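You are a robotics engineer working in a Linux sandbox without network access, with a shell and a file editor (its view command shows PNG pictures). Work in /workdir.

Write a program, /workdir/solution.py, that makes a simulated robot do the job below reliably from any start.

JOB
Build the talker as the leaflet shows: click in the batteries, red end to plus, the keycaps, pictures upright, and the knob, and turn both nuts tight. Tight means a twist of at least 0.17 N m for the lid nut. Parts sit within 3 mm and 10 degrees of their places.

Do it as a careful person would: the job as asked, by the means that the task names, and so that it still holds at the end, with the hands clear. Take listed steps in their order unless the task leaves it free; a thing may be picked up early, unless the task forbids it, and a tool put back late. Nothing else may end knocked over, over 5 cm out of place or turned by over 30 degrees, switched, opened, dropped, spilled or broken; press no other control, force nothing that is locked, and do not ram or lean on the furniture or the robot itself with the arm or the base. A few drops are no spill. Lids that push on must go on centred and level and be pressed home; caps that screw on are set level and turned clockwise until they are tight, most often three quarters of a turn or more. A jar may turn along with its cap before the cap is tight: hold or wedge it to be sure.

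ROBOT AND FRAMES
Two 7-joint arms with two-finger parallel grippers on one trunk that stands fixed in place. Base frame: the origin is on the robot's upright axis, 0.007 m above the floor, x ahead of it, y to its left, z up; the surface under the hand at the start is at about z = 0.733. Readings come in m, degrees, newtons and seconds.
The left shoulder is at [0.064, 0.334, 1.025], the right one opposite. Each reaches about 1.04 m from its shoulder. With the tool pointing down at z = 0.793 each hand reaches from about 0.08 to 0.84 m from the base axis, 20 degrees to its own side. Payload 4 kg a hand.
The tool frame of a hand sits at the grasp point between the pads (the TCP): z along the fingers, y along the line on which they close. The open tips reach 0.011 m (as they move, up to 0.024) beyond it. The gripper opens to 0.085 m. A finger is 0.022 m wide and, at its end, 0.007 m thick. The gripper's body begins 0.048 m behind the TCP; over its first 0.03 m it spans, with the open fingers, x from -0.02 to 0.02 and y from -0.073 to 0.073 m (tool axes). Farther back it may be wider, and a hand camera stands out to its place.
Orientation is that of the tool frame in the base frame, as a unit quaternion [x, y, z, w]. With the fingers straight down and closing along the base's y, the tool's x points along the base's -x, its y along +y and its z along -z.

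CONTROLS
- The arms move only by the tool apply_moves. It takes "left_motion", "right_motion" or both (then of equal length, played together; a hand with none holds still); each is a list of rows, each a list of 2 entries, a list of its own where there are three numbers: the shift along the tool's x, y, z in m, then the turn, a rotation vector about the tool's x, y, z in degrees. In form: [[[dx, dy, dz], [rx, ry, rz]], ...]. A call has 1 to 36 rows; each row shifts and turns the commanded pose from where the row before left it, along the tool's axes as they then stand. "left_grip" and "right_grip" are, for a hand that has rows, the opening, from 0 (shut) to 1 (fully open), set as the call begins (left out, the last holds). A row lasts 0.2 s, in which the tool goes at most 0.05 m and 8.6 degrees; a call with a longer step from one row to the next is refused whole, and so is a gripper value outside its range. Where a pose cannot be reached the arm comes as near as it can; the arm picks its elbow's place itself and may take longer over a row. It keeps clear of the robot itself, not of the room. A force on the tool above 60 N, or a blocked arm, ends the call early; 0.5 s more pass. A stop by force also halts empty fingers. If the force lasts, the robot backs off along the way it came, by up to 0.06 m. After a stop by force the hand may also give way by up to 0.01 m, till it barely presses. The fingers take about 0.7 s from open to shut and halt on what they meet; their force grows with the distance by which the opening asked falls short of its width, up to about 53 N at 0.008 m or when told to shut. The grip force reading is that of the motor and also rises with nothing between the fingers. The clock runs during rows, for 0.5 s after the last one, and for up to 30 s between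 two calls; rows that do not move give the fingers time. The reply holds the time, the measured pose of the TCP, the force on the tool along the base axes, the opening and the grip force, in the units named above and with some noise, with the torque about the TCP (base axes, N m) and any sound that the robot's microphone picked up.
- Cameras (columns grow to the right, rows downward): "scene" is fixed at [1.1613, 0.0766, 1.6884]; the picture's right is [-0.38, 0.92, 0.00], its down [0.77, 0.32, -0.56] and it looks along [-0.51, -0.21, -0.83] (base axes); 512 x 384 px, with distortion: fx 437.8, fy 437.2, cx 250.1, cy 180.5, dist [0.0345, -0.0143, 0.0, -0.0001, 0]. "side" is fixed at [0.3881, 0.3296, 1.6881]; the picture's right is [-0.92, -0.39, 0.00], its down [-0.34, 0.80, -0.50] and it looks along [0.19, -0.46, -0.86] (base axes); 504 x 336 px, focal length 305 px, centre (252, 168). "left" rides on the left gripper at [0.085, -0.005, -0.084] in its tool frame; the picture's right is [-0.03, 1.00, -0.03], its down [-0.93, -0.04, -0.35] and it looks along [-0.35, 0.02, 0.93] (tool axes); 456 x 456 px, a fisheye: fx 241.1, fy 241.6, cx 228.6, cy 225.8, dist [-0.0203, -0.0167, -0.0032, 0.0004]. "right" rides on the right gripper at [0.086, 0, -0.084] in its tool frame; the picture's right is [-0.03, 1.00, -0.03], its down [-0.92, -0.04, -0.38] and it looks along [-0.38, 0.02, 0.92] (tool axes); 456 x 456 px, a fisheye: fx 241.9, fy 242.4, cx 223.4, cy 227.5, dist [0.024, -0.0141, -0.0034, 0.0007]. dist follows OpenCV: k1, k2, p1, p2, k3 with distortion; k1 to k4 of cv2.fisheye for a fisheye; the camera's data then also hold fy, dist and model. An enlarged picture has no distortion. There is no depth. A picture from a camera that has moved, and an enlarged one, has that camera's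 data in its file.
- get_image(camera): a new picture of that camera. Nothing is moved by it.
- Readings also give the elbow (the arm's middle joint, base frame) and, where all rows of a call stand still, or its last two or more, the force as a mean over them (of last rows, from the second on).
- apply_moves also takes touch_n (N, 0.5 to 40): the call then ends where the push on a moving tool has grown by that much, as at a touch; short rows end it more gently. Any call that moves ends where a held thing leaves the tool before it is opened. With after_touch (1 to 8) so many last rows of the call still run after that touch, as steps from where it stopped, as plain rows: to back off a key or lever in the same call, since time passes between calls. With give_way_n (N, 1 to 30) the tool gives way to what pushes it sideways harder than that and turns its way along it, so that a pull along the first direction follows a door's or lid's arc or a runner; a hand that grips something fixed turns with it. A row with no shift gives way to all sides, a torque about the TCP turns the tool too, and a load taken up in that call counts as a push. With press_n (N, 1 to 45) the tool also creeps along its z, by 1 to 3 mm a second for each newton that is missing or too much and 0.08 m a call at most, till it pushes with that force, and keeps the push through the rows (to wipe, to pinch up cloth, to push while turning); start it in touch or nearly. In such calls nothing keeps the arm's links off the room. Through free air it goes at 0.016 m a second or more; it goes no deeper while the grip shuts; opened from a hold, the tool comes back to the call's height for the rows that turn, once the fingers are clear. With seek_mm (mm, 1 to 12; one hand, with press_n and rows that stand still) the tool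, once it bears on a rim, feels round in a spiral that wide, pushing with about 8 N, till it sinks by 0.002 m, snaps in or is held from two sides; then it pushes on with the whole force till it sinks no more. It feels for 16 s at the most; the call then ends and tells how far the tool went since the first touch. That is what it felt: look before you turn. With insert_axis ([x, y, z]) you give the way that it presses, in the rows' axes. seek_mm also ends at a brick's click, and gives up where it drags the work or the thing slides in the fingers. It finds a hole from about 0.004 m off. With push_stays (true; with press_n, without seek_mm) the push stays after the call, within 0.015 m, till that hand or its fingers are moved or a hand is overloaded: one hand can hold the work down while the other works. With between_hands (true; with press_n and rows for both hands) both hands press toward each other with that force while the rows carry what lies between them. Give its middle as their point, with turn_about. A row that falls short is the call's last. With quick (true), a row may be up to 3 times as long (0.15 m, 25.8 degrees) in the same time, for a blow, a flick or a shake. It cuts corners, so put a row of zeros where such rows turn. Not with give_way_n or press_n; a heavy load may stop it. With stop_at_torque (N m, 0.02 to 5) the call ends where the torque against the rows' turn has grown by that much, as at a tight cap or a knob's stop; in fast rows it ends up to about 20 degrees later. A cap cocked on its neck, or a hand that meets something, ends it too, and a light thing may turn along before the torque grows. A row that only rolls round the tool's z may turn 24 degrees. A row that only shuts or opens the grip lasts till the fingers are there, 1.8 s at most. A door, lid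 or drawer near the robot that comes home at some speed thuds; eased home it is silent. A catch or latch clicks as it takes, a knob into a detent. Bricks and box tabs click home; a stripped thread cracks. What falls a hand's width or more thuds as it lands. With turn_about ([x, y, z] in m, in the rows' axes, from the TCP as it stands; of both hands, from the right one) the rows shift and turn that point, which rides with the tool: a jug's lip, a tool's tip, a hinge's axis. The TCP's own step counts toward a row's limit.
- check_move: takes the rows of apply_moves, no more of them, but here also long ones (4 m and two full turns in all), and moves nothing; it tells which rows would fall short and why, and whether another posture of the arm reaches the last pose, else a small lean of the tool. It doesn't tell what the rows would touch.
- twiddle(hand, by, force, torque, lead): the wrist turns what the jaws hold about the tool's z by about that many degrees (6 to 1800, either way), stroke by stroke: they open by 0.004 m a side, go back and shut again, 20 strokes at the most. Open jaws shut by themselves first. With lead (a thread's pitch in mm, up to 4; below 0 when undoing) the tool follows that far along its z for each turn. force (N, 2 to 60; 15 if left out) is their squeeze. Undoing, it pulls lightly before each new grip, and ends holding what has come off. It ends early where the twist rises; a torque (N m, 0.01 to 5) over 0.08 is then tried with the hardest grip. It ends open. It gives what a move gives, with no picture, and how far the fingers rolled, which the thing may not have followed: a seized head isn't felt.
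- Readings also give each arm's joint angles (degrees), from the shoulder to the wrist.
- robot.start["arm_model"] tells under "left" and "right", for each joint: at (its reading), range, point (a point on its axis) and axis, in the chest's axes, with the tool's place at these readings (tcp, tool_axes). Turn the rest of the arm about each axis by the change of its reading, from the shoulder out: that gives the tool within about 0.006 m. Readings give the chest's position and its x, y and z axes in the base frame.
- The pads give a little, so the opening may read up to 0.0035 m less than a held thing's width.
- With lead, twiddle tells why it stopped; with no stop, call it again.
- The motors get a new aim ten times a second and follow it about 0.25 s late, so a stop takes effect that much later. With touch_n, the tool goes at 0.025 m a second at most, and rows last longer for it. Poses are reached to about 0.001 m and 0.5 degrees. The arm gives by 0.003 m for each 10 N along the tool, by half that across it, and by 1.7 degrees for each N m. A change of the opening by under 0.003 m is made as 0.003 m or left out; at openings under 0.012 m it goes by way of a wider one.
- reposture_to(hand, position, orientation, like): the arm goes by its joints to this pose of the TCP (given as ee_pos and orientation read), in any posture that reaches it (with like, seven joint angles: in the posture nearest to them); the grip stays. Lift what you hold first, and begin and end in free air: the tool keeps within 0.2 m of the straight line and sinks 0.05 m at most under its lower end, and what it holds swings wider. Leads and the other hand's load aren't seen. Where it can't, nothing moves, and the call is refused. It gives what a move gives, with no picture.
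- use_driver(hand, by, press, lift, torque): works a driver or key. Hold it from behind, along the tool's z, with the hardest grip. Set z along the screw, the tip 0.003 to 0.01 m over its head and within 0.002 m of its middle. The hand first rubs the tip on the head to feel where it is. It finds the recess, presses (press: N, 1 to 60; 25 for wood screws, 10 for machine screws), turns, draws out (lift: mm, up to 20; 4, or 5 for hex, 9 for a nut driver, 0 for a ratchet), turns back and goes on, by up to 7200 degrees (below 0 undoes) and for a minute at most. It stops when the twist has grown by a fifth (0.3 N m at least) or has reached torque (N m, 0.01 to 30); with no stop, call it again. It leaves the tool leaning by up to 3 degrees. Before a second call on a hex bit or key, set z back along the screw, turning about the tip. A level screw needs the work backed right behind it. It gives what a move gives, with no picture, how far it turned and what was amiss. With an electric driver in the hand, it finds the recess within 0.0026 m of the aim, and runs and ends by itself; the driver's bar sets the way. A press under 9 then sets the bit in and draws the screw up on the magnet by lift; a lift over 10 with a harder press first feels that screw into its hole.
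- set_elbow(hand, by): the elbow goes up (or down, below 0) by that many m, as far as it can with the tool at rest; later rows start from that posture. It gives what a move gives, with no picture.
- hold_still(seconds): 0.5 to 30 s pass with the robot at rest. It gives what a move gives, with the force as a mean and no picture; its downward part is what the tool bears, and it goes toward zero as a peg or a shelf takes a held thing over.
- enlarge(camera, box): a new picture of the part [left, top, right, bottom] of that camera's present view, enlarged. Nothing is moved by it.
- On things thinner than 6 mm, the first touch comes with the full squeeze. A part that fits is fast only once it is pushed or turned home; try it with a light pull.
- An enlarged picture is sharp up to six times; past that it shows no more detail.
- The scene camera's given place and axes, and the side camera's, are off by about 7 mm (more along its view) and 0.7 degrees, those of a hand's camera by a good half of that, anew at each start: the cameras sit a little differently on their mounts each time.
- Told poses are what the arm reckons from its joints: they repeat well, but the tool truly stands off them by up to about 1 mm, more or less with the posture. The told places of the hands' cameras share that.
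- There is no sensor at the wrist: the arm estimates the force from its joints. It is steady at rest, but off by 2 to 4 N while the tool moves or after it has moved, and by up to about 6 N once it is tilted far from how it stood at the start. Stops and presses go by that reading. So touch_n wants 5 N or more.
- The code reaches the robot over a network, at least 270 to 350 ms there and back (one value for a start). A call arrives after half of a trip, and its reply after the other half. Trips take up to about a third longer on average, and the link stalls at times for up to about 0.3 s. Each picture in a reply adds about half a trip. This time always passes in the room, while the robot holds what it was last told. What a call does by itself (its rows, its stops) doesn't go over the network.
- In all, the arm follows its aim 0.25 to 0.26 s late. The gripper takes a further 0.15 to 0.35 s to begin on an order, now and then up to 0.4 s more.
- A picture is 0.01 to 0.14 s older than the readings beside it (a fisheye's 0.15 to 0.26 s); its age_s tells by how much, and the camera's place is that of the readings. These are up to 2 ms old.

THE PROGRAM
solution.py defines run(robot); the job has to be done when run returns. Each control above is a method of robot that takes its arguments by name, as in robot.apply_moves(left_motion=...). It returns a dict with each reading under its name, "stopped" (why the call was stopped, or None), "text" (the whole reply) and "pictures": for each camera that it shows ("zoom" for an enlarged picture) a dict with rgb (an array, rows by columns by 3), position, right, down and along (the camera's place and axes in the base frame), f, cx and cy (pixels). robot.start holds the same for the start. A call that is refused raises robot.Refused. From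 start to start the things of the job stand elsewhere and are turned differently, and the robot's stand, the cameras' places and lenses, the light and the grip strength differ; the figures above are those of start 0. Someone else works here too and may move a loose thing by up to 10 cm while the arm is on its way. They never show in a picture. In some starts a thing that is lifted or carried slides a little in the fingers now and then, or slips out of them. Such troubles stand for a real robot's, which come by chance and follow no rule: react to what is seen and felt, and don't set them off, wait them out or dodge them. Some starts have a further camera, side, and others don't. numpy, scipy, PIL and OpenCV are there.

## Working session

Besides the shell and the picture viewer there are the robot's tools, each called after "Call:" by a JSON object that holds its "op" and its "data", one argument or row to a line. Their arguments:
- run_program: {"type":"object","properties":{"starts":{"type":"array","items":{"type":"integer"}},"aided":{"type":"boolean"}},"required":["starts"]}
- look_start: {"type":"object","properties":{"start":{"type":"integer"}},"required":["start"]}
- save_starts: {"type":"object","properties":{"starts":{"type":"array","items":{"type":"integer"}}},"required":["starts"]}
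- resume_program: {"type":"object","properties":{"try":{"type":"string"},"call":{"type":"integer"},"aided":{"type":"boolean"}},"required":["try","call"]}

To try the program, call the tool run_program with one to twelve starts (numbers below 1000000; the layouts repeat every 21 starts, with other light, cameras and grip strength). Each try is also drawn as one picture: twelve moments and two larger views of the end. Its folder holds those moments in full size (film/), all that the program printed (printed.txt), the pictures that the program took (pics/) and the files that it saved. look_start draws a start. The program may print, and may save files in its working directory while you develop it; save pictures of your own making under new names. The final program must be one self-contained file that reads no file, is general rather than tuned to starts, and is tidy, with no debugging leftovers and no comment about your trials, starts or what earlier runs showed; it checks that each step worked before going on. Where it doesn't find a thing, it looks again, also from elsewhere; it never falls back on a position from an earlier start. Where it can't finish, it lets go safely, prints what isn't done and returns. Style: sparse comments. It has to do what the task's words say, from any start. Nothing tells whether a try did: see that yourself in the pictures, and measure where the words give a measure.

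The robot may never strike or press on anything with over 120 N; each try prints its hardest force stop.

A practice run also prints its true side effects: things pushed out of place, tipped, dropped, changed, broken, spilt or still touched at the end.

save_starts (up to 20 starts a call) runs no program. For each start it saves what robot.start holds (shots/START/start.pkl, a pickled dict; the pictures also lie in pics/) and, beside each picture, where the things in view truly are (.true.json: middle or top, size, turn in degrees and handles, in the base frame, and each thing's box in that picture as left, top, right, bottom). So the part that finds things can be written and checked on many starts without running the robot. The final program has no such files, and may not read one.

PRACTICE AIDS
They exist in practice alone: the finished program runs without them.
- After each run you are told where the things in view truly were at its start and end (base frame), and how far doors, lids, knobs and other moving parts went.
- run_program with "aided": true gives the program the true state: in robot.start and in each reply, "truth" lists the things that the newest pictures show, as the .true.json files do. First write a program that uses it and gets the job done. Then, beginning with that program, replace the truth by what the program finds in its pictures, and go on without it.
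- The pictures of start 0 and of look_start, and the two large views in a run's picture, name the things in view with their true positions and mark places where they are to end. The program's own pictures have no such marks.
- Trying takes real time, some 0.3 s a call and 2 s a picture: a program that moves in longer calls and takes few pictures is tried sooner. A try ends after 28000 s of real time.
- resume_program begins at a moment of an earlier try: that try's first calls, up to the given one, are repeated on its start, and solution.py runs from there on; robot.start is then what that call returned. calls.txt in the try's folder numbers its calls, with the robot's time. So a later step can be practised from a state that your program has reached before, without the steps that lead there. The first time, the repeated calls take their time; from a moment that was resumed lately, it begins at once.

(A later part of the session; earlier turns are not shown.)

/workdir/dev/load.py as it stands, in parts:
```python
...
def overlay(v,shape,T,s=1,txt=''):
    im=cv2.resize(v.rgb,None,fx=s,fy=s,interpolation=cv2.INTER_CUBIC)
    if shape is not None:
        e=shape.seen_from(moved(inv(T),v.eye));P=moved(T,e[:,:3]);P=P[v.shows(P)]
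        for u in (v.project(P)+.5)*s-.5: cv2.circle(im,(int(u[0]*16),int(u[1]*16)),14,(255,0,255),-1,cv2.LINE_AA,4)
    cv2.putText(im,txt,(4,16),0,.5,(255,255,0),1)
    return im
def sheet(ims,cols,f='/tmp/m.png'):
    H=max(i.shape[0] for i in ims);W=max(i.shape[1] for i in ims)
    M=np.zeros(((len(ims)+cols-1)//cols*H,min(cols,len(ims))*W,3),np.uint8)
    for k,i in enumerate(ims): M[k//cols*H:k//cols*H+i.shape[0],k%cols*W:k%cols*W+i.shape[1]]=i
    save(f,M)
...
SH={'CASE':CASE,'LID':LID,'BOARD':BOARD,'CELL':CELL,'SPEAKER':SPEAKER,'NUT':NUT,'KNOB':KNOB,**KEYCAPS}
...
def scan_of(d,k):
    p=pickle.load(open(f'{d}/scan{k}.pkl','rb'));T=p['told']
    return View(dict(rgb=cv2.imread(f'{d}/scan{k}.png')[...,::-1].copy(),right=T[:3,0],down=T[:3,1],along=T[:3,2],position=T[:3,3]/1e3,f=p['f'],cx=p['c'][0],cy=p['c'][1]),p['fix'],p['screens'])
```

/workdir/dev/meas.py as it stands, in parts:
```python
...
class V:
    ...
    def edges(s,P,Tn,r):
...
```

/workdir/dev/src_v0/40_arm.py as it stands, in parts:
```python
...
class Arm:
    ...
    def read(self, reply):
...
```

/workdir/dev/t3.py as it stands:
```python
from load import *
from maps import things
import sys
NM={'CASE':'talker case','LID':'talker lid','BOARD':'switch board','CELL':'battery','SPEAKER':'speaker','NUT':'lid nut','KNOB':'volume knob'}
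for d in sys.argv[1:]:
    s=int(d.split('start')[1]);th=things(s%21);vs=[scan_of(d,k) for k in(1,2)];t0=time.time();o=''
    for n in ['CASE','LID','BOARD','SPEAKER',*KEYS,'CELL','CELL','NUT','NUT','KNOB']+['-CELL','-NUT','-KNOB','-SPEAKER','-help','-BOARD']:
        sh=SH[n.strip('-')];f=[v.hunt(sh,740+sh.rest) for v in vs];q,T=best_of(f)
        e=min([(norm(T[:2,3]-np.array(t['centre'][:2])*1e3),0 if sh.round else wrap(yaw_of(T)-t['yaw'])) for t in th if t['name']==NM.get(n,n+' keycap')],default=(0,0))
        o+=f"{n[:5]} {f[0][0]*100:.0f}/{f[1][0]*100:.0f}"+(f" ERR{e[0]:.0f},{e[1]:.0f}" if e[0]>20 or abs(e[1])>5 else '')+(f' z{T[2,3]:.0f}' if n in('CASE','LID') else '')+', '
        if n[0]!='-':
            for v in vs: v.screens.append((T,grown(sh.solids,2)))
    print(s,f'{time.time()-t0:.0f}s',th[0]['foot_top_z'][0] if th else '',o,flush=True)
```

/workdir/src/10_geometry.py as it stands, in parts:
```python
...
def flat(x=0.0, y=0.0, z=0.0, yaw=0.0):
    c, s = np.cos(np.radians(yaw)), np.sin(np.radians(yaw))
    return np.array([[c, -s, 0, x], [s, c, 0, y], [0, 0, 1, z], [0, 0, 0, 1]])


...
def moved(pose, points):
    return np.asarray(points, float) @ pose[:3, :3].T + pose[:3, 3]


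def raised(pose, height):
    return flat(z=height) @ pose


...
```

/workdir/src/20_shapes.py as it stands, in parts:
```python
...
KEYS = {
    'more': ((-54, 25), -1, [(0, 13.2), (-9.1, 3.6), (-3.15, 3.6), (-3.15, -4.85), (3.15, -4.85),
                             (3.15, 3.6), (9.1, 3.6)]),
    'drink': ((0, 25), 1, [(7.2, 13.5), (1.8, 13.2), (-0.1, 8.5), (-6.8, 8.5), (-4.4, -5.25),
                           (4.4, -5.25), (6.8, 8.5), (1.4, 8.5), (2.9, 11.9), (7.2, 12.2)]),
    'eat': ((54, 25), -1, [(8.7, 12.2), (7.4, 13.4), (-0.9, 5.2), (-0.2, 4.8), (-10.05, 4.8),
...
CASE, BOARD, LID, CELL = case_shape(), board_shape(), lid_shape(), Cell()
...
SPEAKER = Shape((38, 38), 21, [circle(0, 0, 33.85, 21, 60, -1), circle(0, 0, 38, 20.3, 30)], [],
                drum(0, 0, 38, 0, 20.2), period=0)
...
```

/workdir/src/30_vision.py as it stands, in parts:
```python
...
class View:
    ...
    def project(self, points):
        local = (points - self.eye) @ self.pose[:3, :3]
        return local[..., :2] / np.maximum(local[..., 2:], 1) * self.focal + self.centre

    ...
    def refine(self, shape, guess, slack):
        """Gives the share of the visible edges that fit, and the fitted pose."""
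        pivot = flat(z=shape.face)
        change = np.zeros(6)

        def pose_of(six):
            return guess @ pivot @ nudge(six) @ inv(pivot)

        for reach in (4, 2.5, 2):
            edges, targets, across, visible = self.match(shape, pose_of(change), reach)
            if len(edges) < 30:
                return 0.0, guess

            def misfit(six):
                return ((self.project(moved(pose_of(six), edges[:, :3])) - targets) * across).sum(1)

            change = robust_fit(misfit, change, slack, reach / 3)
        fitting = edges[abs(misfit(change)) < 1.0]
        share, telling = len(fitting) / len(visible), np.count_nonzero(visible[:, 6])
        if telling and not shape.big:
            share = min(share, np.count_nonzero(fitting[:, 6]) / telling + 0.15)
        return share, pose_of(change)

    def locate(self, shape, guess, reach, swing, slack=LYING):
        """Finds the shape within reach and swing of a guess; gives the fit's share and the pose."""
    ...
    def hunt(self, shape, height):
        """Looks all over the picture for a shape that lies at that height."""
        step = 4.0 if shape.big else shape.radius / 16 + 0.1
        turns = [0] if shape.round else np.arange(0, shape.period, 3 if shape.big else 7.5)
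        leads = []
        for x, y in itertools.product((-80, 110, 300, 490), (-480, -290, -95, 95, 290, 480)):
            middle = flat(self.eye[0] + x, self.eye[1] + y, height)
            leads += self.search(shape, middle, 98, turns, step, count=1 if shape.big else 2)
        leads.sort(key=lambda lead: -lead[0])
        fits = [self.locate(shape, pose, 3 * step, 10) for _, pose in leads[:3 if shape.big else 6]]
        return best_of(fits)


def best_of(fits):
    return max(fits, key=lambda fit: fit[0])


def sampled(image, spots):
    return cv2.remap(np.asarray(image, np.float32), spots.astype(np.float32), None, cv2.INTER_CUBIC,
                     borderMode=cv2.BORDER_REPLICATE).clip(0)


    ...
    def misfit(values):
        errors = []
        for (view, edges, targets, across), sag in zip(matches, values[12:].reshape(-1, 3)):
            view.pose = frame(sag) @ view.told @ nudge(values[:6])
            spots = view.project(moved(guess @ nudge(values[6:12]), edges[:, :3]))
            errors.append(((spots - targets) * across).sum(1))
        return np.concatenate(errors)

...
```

```bash
cd /workdir && python3 - <<'E'
s=open('src/30_vision.py').read()
s=s.replace("3 if shape.big else 7.5)","4 if shape.big else 9)")
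s=s.replace('''        fits = [self.locate(shape, pose, 3 * step, 10) for _, pose in leads[:3 if shape.big else 6]]
        return best_of(fits)''','''        if shape.big:
            leads = [(score, raised(pose, z)) for score, pose in leads[:2] for z in (-8, 0, 8)]
        return best_of(self.locate(shape, pose, 4 * step, 10) for _, pose in leads[:6])''')
open('src/30_vision.py','w').write(s)
E
cd dev; (OMP_NUM_THREADS=1 python3 t3.py ../runs/020_start{2,3,7,8} > /tmp/a.txt &  OMP_NUM_THREADS=1 python3 t3.py ../runs/020_start{15,17} ../runs/019_start{0,9} > /tmp/b.txt; wait); cat /tmp/a.txt /tmp/b.txt
```

```text
2 107s  CASE 87/87 z745, LID 82/99 z737, BOARD 93/22, SPEAK 100/97, more 83/29, drink 80/31, eat 83/85, yes 81/89, no 22/82, help 76/81, CELL 78/51, CELL 54/51, NUT 78/90, NUT 78/36, KNOB 62/79, -CELL 51/51, -NUT 27/36, -KNOB 33/33, -SPEA 33/39, -help 27/32, -BOAR 22/22, 
3 126s  CASE 89/51 z730, LID 93/44 z730, BOARD 95/38, SPEAK 92/47, more 26/75, drink 87/36, eat 33/63, yes 89/45, no 28/45, help 71/65, CELL 76/79, CELL 76/63, NUT 88/67, NUT 88/67, KNOB 80/68, -CELL 65/63, -NUT 29/64, -KNOB 36/38, -SPEA 40/39, -help 27/29, -BOAR 19/38, 
7 115s  CASE 82/91 z740, LID 15/94 z739, BOARD 97/81, SPEAK 39/100, more 25/77, drink 88/96, eat 28/89, yes 80/88, no 85/87, help 77/56, CELL 78/91, CELL 78/53, NUT 76/27, NUT 66/27, KNOB 74/85, -CELL 53/53, -NUT 28/27, -KNOB 34/42, -SPEA 39/38, -help 31/37, -BOAR 22/27, 
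8 103s 0.733 CASE 88/87 z732, LID 91/100 z731, BOARD 92/84, SPEAK 42/100, more 83/69, drink 34/83, eat 88/68, yes 88/44, no 87/88, help 81/75, CELL 78/75, CELL 45/75, NUT 82/73, NUT 76/58, KNOB 81/47, -CELL 45/64, -NUT 33/27, -KNOB 42/47, -SPEA 37/44, -help 40/40, -BOAR 22/28, 
15 107s 0.74 CASE 73/86 z727, LID 19/97 z727, BOARD 81/79, SPEAK 29/96, more 28/77, drink 70/74, eat 78/24, yes 82/90, no 21/85, help 70/79, CELL 65/68, CELL 65/48, NUT 68/80, NUT 25/51, KNOB 51/83, -CELL 46/48, -NUT 25/31, -KNOB 51/35, -SPEA 36/47, -help 40/34, -BOAR 15/18, 
17 128s 0.733 CASE 44/88 z733, LID 18/95 z730, BOARD 74/82, SPEAK 47/99, more 21/72, drink 66/78, eat 60/83, yes 62/88, no 24/56 ERR16,180, help 61/37, CELL 60/72, CELL 60/65, NUT 36/51, NUT 62/51, KNOB 38/77, -CELL 37/44, -NUT 36/51, -KNOB 38/40, -SPEA 37/39, -help 28/37, -BOAR 10/26, 
0 115s 0.733 CASE 90/76 z735, LID 97/94 z732, BOARD 91/22, SPEAK 100/87, more 85/39, drink 89/40, eat 91/87, yes 89/36, no 84/90, help 42/77, CELL 74/50, CELL 67/50, NUT 88/89, NUT 88/37, KNOB 74/44, -CELL 64/50, -NUT 30/37, -KNOB 35/44, -SPEA 37/42, -help 42/41, -BOAR 26/22, 
9 103s 0.747 CASE 82/90 z750, LID 27/97 z748, BOARD 93/83, SPEAK 46/79, more 70/80, drink 32/78, eat 82/77, yes 83/40, no 28/64 ERR10,-180, help 87/74, CELL 81/72, CELL 81/66, NUT 84/83, NUT 32/59, KNOB 77/67, -CELL 51/59, -NUT 32/31, -KNOB 33/33, -SPEA 32/41, -help 39/50, -BOAR 16/24, 
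```

```bash
cd /workdir/dev; cat > t5.py <<'E'
from load import *
ims=[]
for s,k,n,x,y,z in [(15,1,'NUT',573,-153,740),(15,1,'NUT',828,-183,740),(15,2,'NUT',828,-183,740),(17,1,'NUT',737,-240,733),(17,1,'NUT',797,-30,733),(17,2,'NUT',797,-30,733),(2,1,'CELL',540,-650,747),(15,1,'CELL',667,-319,747),(17,1,'help',666,-362,733),(15,2,'CELL',808,134,747)]:
    v=scan_of(f'../runs/020_start{s}',k);q,T=v.locate(SH[n],flat(x,y,z),40 if s==2 else 15,180)
    c=v.project(T[:3,3]).astype(int)*3
    im=overlay(v,SH[n],T,3)[c[1]-140:c[1]+140,c[0]-140:c[0]+140].copy()
    cv2.putText(im,f'{s} {q:.2f} g{v.grain:.2f}',(4,16),0,.5,(255,255,0),1);ims.append(im)
sheet(ims,5)
E
python3 t5.py && echo ok
```

```text
ok
```

View /tmp/m.png

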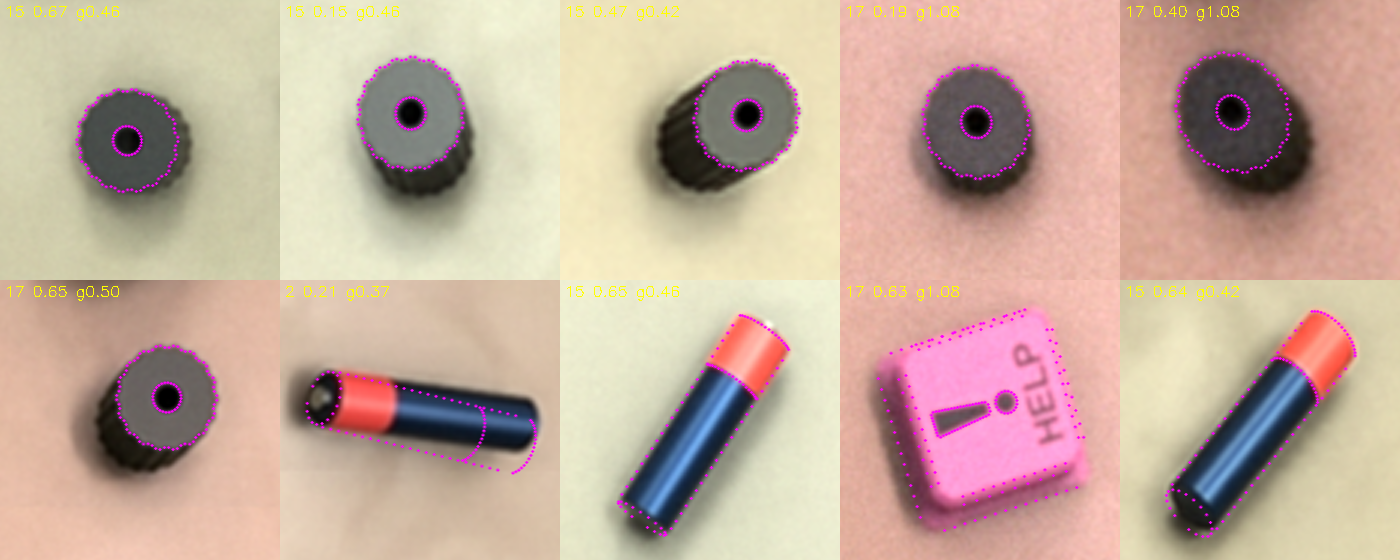

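```bash
cd /workdir && python3 - <<'E'
s=open('src/30_vision.py').read()
s=s.replace("fitting = edges[abs(misfit(change)) < 1.0]","fitting = edges[abs(misfit(change)) < (1.0 if shape.big else 1.6)]")
s=s.replace('''        return share, pose_of(change)

    def locate''','''        return share * self.has_colours(shape, pose_of(change)), pose_of(change)

    def has_colours(self, shape, pose):
        if shape is not CELL:
            return True
        spots = self.project(moved(pose, [[(x, y, 6) for y in (-4, 0, 4)] for x in (17, 3, -17)]))
        red = (sampled(self.image, spots) @ (1, -0.5, -0.5)).max(1)
        return red[0] > max(red[1:]) + 25

    def locate''')
s=s.replace('''        return best_of(self.locate(shape, pose, 4 * step, 10) for _, pose in leads[:6])''','''        fit = best_of(self.locate(shape, pose, 4 * step, 10) for _, pose in leads[:6])
        return fit if shape.big else best_of(self.locate(shape, fit[1] @ flat(yaw=turn), 12, 10)
                                             for turn in (0, 90, 180, 270))''')
open('src/30_vision.py','w').write(s)
s=open('dev/t3.py').read()
s=s.replace("['CASE','LID','BOARD','SPEAKER',*KEYS,","['CASE','LID','BOARD','no',").replace(",'-SPEAKER','-help','-BOARD'",",'-no'")
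open('dev/t3b.py','w').write(s)
E
cd dev; (OMP_NUM_THREADS=1 python3 t3b.py ../runs/020_start{2,3,7,8} > /tmp/a.txt &  OMP_NUM_THREADS=1 python3 t3b.py ../runs/020_start{15,17} ../runs/019_start{0,9} > /tmp/b.txt; wait); cat /tmp/a.txt /tmp/b.txt | sed 's/CASE.*BOARD [0-9/]*,//'
```

```text
2 78s   no 51/85, CELL 81/0, CELL 15/0, NUT 94/92, NUT 58/92, KNOB 74/94, -CELL 65/0, -NUT 32/39, -KNOB 42/42, -no 51/53, 
3 76s   no 56/87, CELL 86/81, CELL 76/81, NUT 94/82, NUT 92/68, KNOB 92/76, -CELL 76/50, -NUT 34/68, -KNOB 42/46, -no 56/32, 
7 71s   no 89/93, CELL 86/92, CELL 86/59, NUT 89/34, NUT 83/34, KNOB 90/99, -CELL 53/63, -NUT 34/34, -KNOB 39/44, -no 50/55, 
8 68s 0.733  no 86/91, CELL 82/76, CELL 81/76, NUT 89/90, NUT 93/85, KNOB 97/59, -CELL 0/69, -NUT 89/85, -KNOB 56/59, -no 52/29, 
15 79s 0.74  no 48/92, CELL 65/76, CELL 65/59, NUT 92/93, NUT 92/85, KNOB 37/94, -CELL 0/59, -NUT 28/33, -KNOB 37/38, -no 48/45, 
17 76s 0.733  no 43/89, CELL 64/78, CELL 64/78, NUT 83/95, NUT 81/95, KNOB 41/94, -CELL 0/40, -NUT 81/37, -KNOB 41/44, -no 43/54, 
0 70s 0.733  no 85/92, CELL 77/0, CELL 77/0, NUT 94/91, NUT 87/91, KNOB 93/54, -CELL 52/0, -NUT 32/43, -KNOB 45/54, -no 51/35, 
9 67s 0.747  no 51/90, CELL 82/79, CELL 80/79, NUT 92/94, NUT 37/73, KNOB 95/86, -CELL 37/0, -NUT 39/35, -KNOB 50/40, -no 51/31, 
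```

```bash
cd /workdir && ls . src dev runs | head -120 && cat build.py && cat src/10_geometry.py src/20_shapes.py
```

```text
.:
build.py
dev
kin.py
lib0.py
mont.py
pics
runs
shots
solution.py
src
start0
tab.py

dev:
cal.py
cal2.py
case0.pkl
case1.pkl
case2.pkl
dbg.py
fix.pkl
fix0.py
icons.pkl
lg.sh
load.py
m1.py
m2.py
m3.py
m4.py
m5.py
m6.py
m7.py
maps.py
maps2.py
meas.py
src_v0
t1.py
t2.py
t3.py
t3b.py
t4.py
t5.py
x1.py
x2.py
x3.py
x4.py
x5.py
x6.py
x7.py

runs:
003_start0
004_start0
006_start0
007_start0
008_start2
009_start0
010_start0
011_start0
012_start0
013_start0
014_start0
015_start0
016_start0
017_start0
018_start0
019_start0
019_start9
020_start15
020_start17
020_start2
020_start23
020_start3
020_start7
020_start8

src:
10_geometry.py
20_shapes.py
30_vision.py
40_arm.py
import glob,sys
fs=sorted(glob.glob('/workdir/src/*.py'))+['/workdir/dev/'+f for f in sys.argv[1:]]
s='\n\n'.join(open(f).read().rstrip()+'\n' for f in fs)
compile(s,'solution.py','exec')
open('/workdir/solution.py','w').write(s);print(len(s.splitlines()),'lines')
"""Builds the talker. Lengths are in mm, angles in degrees, poses are 4x4 matrices."""
import functools
import itertools
from collections import namedtuple

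import cv2
import numpy as np
from numpy.linalg import inv, norm
from scipy import ndimage
from scipy.spatial import ConvexHull, KDTree
from scipy.spatial.transform import Rotation


class Trouble(Exception):
    """A step did not work."""


# ---------------------------------------------------------------- geometry

UP = np.array([0.0, 0.0, 1.0])
FLIP = np.diag([1.0, -1.0, -1.0, 1.0])


def frame(place=(0, 0, 0), axes=None):
    pose = np.eye(4)
    pose[:3, 3] = place
    if axes is not None:
        pose[:3, :3] = axes
    return pose


def flat(x=0.0, y=0.0, z=0.0, yaw=0.0):
    c, s = np.cos(np.radians(yaw)), np.sin(np.radians(yaw))
    return np.array([[c, -s, 0, x], [s, c, 0, y], [0, 0, 1, z], [0, 0, 0, 1]])


def turned(x=0.0, y=0.0, z=0.0):
    return frame(axes=cv2.Rodrigues(np.radians([x, y, z]))[0])


def nudge(six):
    return frame(six[:3]) @ turned(*six[3:])


def six_of(pose):
    return np.r_[pose[:3, 3], Rotation.from_matrix(pose[:3, :3]).as_rotvec(degrees=True)]


def moved(pose, points):
    return np.asarray(points, float) @ pose[:3, :3].T + pose[:3, 3]


def raised(pose, height):
    return flat(z=height) @ pose


def wrap(angle, period=360):
    return (angle + period / 2) % period - period / 2


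def bearing(vector):
    return np.degrees(np.arctan2(vector[1], vector[0]))


def yaw_of(pose):
    return bearing(pose[:3, 0])


def tilt_of(pose):
    return np.degrees(np.arccos(np.clip(pose[2, 2], -1, 1)))


def levelled(pose, height):
    return flat(*pose[:2, 3], height, yaw_of(pose))


def apart(a, b):
    return norm(a[:2, 3] - b[:2, 3])


def unit(vectors):
    return vectors / (norm(vectors, axis=-1, keepdims=True) + 1e-12)


def block(x, y, width, depth, bottom, top):
    return np.array([[x - width / 2, y - depth / 2, bottom], [x + width / 2, y + depth / 2, top]])


def corners(box):
    return np.array(list(itertools.product(*box.T)))


def grown(boxes, margin):
    return [box + np.outer((-1, 1), np.broadcast_to(margin, 3)) for box in boxes]


def lattice(low, high, gap):
    ticks = [np.linspace(a, b, int(np.ceil((b - a) / gap)) + 1) for a, b in zip(low, high)]
    return np.stack(np.meshgrid(*ticks), -1).reshape(-1, len(ticks))


def crossing(points, ray, box):
    """Where rays from the points enter and leave a box, in lengths of the ray."""
    a, b = (box[:, None] - points) / (ray + 1e-9)
    return np.minimum(a, b).max(1), np.maximum(a, b).min(1)


def hidden(points, eye, boxes):
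    """Tells for each point whether a box lies between it and the eye."""
    out = np.zeros(len(points), bool)
    for box in boxes:
        enter, leave = crossing(points, eye - points, box)
        out |= np.maximum(enter, 0.003) < np.minimum(leave, 1)
    return out


def overlap(pose, boxes, tops):
    """By how much boxes at that pose would have to rise to clear the tops of things."""
    local, depth = moved(inv(pose), tops), -np.inf
    enter, leave = crossing(local, -pose[2, :3], np.array([np.min(boxes, (0, 1)), np.max(boxes, (0, 1))]))
    local = local[enter < leave]
    for box in boxes:
        enter, leave = crossing(local, -pose[2, :3], box)
        depth = leave[enter < leave].max(initial=depth)
    return depth


class Area:
    """The convex outline of points as seen from above, with a margin round it."""

    def __init__(self, points, margin=0.0):
        ring = [margin * flat(yaw=angle)[:2, 0] for angle in range(0, 360, 20)]
        self.sides = ConvexHull((points[:, None, :2] + ring).reshape(-1, 2)).equations

    def depth(self, points):
        return -(points[..., :2] @ self.sides[:, :2].T + self.sides[:, 2]).max(-1)
# ---------------------------------------------------------------- shapes of the parts
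# An edge sample is a place, a tangent and a shade: +1 where the side to the
# tangent's left is the brighter one, -1 where it is the darker, 0 where unknown.

def line(a, b, z, gap, shade=0):
    a, b = np.array([*a, z], float), np.array([*b, z], float)
    count = max(1, int(norm(b - a) / gap))
    share = (np.arange(count)[:, None] + 0.8) / (count + 0.6)
    return np.c_[a + share * (b - a), np.tile([*unit(b - a), shade], (count, 1))]


def polygon(points, z, gap, shade=0):
    sides = zip(points, np.roll(points, -1, 0))
    return np.vstack([line(a, b, z, gap, shade) for a, b in sides])


def oblong(x, y, width, depth, z, gap, shade=0, corner=0.0):
    points = np.array([(-1, -1), (1, -1), (1, 1), (-1, 1)]) * (width / 2, depth / 2) + (x, y)
    sides = [(a, b, corner * unit(b - a)) for a, b in zip(points, np.roll(points, -1, 0))]
    return np.vstack([line(a + cut, b - cut, z, gap, shade) for a, b, cut in sides])


def octagon(width, depth, cut, z, gap):
    x, y = width / 2, depth / 2
    half = np.array([(x - cut, -y), (x, cut - y), (x, y - cut), (x - cut, y)])
    return polygon([*half, *-half], z, gap)


def circle(x, y, size, z, count, shade=0, flutes=0, swell=0.0):
    angle = (np.arange(count) + 0.5) * 2 * np.pi / count
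    out = np.c_[np.cos(angle), np.sin(angle), 0 * angle]
    radius = (size / 2 + swell * np.cos(flutes * angle))[:, None]
    slope = (-swell * flutes * np.sin(flutes * angle))[:, None]
    tangent = unit(radius * np.cross(UP, out) + slope * out)
    return np.c_[radius * out + (x, y, z), tangent, np.full(count, shade)]


def drum(x, y, size, bottom, top):
    return [block(x, y, size * a, size * b, bottom, top)
            for a, b in ((0.92, 0.38), (0.71, 0.71), (0.38, 0.92))]


def walls(width, depth, thickness, top):
    return [wall for side in (-1, 1) for wall in (
        block(side * (width - thickness) / 2, 0, thickness, depth, 0, top),
        block(0, side * (depth - thickness) / 2, width, thickness, 0, top))]


class Shape:
    """Edges to look for; marks are those that tell the part and its turn at a glance."""

    def __init__(self, size, face, marks, edges, solids, period=360):
        self.size, self.face, self.solids, self.period = size, face, solids, period
        self.round, self.big = period < 90, size[0] > 100
        self.radius = size[0] / 2 if self.round else np.hypot(*size) / 2
        self.footprint = corners(block(0, 0, *size, 0, 0))[::2]
        self.marks, self.edges = np.vstack(marks), np.vstack([*marks, *edges])
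        self.tops = np.vstack([lattice((*low[:2], high[2]), high, 6) for low, high in solids])
        self.rest = -min(low[2] for low, _ in solids)

    def seen_from(self, eye, coarse=False):
        edges = self.marks if coarse else self.edges
        return edges[~hidden(edges[:, :3], eye, self.solids)]

    def joined(self, other, pose):
        """This shape with another one built into it."""
        def placed(edges):
            edges = edges[:0] if other.round else edges
            return np.c_[moved(pose, edges[:, :3]), edges[:, 3:6] @ pose[:3, :3].T, edges[:, 6]]

        thin = slice(None, None, 1 if other.big else 5)
        return Shape(self.size, pose[2, 3] + other.face if other.big else self.face,
                     [self.marks, placed(other.marks[thin])],
                     [self.edges[len(self.marks):], placed(other.edges[len(other.marks):][thin])],
                     self.solids + [box + pose[:3, 3] for box in other.solids])


class Cell(Shape):
    """A battery along x, red end ahead; its outline depends on the point of view."""

    def __init__(self):
        super().__init__((50.5, 14.2), 0.0, [np.zeros((0, 7))], [],
                         [block(0, 0, 49.7, 14.2, -3, 3), block(0, 0, 49.7, 7, -7.1, 7.1)])

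    def seen_from(self, eye, coarse=False):
        middle = np.arctan2(eye[2], eye[1])
        half = np.arccos(self.rest / max(np.hypot(eye[1], eye[2]), 8))
        rows = []
        for angle in (middle - half, middle + half):
            y, z = 6.73 * np.cos(angle), 6.73 * np.sin(angle)
            rows += [(x, y, z, 1, 0, 0, 0) for x in np.arange(-23, 23, 2.0)]
        arcs = [(10.35, 7.1, 0.75, 1), (23.0, 7.1, 0.75, 0)]
        arcs.append((-24.85, 6.45, 1.8, 0) if eye[0] < -45 else (-24.5, 7.1, 0.75, 0))
        if eye[0] > 45:
            arcs.append((24.85, 2.6, 1.9, 0))
        for x, radius, span, shade in arcs:
            for angle in middle + np.linspace(-span, span, 18) * half:
                c, s = np.cos(angle), np.sin(angle)
                rows.append((x, radius * c, radius * s, 0, -s, c, shade))
        return np.array(rows)


# Each key: its switch on the board, the shade of its picture, the picture's outline.
KEYS = {
    'more': ((-54, 25), -1, [(0, 13.2), (-9.1, 3.6), (-3.15, 3.6), (-3.15, -4.85), (3.15, -4.85),
                             (3.15, 3.6), (9.1, 3.6)]),
    'drink': ((0, 25), 1, [(7.2, 13.5), (1.8, 13.2), (-0.1, 8.5), (-6.8, 8.5), (-4.4, -5.25),
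                           (4.4, -5.25), (6.8, 8.5), (1.4, 8.5), (2.9, 11.9), (7.2, 12.2)]),
    'eat': ((54, 25), -1, [(8.7, 12.2), (7.4, 13.4), (-0.9, 5.2), (-0.2, 4.8), (-10.05, 4.8),
                           (-9.4, 1.1), (-7.2, -2.05), (-3.9, -4.15), (0, -4.9), (3.9, -4.15),
                           (7.2, -2.05), (9.4, 1.1), (10.05, 4.8), (1.3, 4.8)]),
    'yes': ((-54, -25), 1, [(10.6, 10.05), (7.8, 12.4), (-2.45, -0.05), (-7.3, 4.9), (-9.9, 2.35),
                            (-3.6, -4.1), (-1.0, -4.1)]),
    'no': ((0, -25), 1, [(-5.95, 12.45), (-8.45, 9.9), (-2.55, 4), (-8.45, -1.9), (-5.95, -4.45),
                         (0, 1.4), (5.95, -4.45), (8.45, -1.9), (2.55, 4), (8.45, 9.9),
                         (5.95, 12.45), (0, 6.6)]),
    'help': ((54, -25), -1, [(-2.85, 13.55), (-1.35, 0.8), (1.35, 0.8), (2.85, 13.55)]),
}
SWITCHES = [key[0] for key in KEYS.values()]
BOARD_Y = -30.0
WINDOWS = [(x, y + BOARD_Y) for x, y in SWITCHES]
SLOTS = [(-26.7, 58.0), (29.2, 58.0)]
STUDS = [(-94.0, -12.0), (94.0, -12.0)]
RING, SHAFT = (-78.8, 58.0), (80.0, 58.0)


def keycap_shape(name):
    _, shade, picture = KEYS[name]
    marks = [polygon(1.007 * np.array(picture), 16, 0.7, shade),
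             oblong(0, 0, 36.1, 36.1, 14.25, 3, corner=3.5)]
    if name == 'help':
        marks.append(circle(0, -3.25, 4.8, 16, 20, shade))
    edges = [oblong(0, 0, 33.1, 33.1, 15.9, 2.5, corner=2.5),
             oblong(0, 0, 41.1, 41.1, 1.45, 2.5, corner=2.5)]
    solids = [block(0, 0, size, size, 0, top) for size, top in ((40.8, 1.3), (35.8, 14.2), (33, 15.8))]
    return Shape((41, 41), 16, marks, edges, solids)


def case_shape():
    arm, bar = 3.85, 1.25
    plus = np.array([(arm, -bar), (arm, bar), (bar, bar), (bar, arm), (-bar, arm), (-bar, bar),
                     (-arm, bar), (-arm, -bar), (-bar, -bar), (-bar, -arm), (bar, -arm), (bar, -bar)])
    marks = [octagon(215.8, 179.8, 7.05, 13, 5), oblong(0, 0, 208.5, 172.5, 13, 6, corner=8),
             oblong(0, 0, 208.5, 172.5, 6.25, 6, corner=8),
             circle(*RING, 28.9, 12.6, 20), oblong(*SHAFT, 17.6, 17.6, 21.8, 2, corner=1),
             oblong(1.1, 58, 111.2, 21.6, 10.35, 4, -1, corner=1)]
    edges = [circle(x, y, 9.3, 11.6, 10) for x in (-72, 72) for y in (12, -72)]
    for x, y in SLOTS:
        edges += [oblong(x - 18.65, y, 7.7, 2.5, 10.35, 1.2, 1),
                  polygon(plus + (x + 18.65, y), 10.35, 2)]
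    edges.append(circle(*SHAFT, 3.5, 43, 10))
    solids = [block(0, 0, 208, 172, 0, 6.1), *walls(215.6, 179.6, 3.4, 12.8), *drum(*RING, 28.6, 0, 12.4),
              block(*SHAFT, 17.6, 17.6, 0, 21.6), block(*SHAFT, 6, 6, 0, 42.8),
              block(1.1, 58, 111, 21.4, 0, 10.2), block(-27, -30, 5, 5, 0, 19), block(27, 8, 5, 5, 0, 19)]
    for stud in STUDS:
        edges += [circle(*stud, 11.9, 27.5, 16), circle(*stud, 4.05, 40.2, 10)]
        solids += [block(*stud, 11, 11, 0, 27.3), block(*stud, 6, 6, 0, 40)]
    solids += [block(x, 58, width, 20, 0, 21) for x, width in ((-54, 3), (1.2, 5), (56.5, 3))]
    return Shape((216, 180), 13, marks, edges, solids)


def board_shape():
    marks = [oblong(0, 0, 160, 100, 2, 8, corner=4), oblong(27, 0, 14, 14, 2.6, 1.5),
             circle(-27, 0, 6, 2, 14), circle(27, 38, 6, 2, 14)]
    edges, solids = [], [block(0, 0, 160, 100, 0, 1.8)]
    for x, y in SWITCHES:
        marks += [oblong(x, y, 28.1, 28.1, 2, 4, corner=4), oblong(x, y, 6.2, 6.2, 18.2, 3, 1)]
        edges.append(oblong(x, y, 15.6, 15.6, 11.8, 4, corner=1))
        solids += [block(x, y, 15.6, 15.6, 0, 11.8), block(x, y, 6.2, 6.2, 0, 18.2)]
    return Shape((160, 100), 2, marks, edges, solids)


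def lid_shape():
    grille = [(i, j) for i in range(-3, 4) for j in range(-3, 4) if i * i + j * j in (0, 8, 9)]
    marks = [oblong(0, 0, 215.4, 179.5, 19.6, 8, corner=9), circle(*SHAFT, 8.3, 19.6, 16, -1),
             oblong(0, 28, 76, 14, 36.4, 3, corner=4)]
    marks += [oblong(x, y, 38.3, 38.3, 19.6, 5, corner=1) for x, y in WINDOWS]
    edges = [circle(x, y, 6.7, 19.6, 12) for x, y in STUDS]
    edges += [circle(-79 + 5.4 * i, 58 + 5.4 * j, 2.8, 19.6, 4, -1) for i, j in grille]
    bars = [(0, 52, 215, 75.4), (0, -82, 215, 15.4), (0, -30, 147, 11.5), (-27, -30, 15.5, 89),
            (27, -30, 15.5, 89), (-90.4, -30, 34.3, 89), (90.4, -30, 34.3, 89)]
    solids = [block(*bar, 15, 19.4) for bar in bars]
    solids += [*walls(215.2, 179.3, 3, 19.4), block(0, 28, 75.6, 13.6, 19, 36.6)]
    return Shape((216, 180), 19.6, marks, edges, solids)


CASE, BOARD, LID, CELL = case_shape(), board_shape(), lid_shape(), Cell()
KEYCAPS = {name: keycap_shape(name) for name in KEYS}
SPEAKER = Shape((38, 38), 21, [circle(0, 0, 33.85, 21, 60, -1), circle(0, 0, 38, 20.3, 30)], [],
                drum(0, 0, 38, 0, 20.2), period=0)
NUT = Shape((24, 24), 12, [circle(0, 0, 22.85, 11.9, 72, 0, 18, 0.35), circle(0, 0, 6.6, 12, 28, -1)], [],
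            drum(0, 0, 24, 0, 11.7), period=20)
KNOB = Shape((26, 26), 17, [circle(0, 0, 23.7, 17, 72, 0, 12, 0.45),
                            circle(0, 0, 25.0, 16.3, 72, 0, 12, 0.45)], [],
             drum(0, 0, 26, 0, 16.2), period=30)
```

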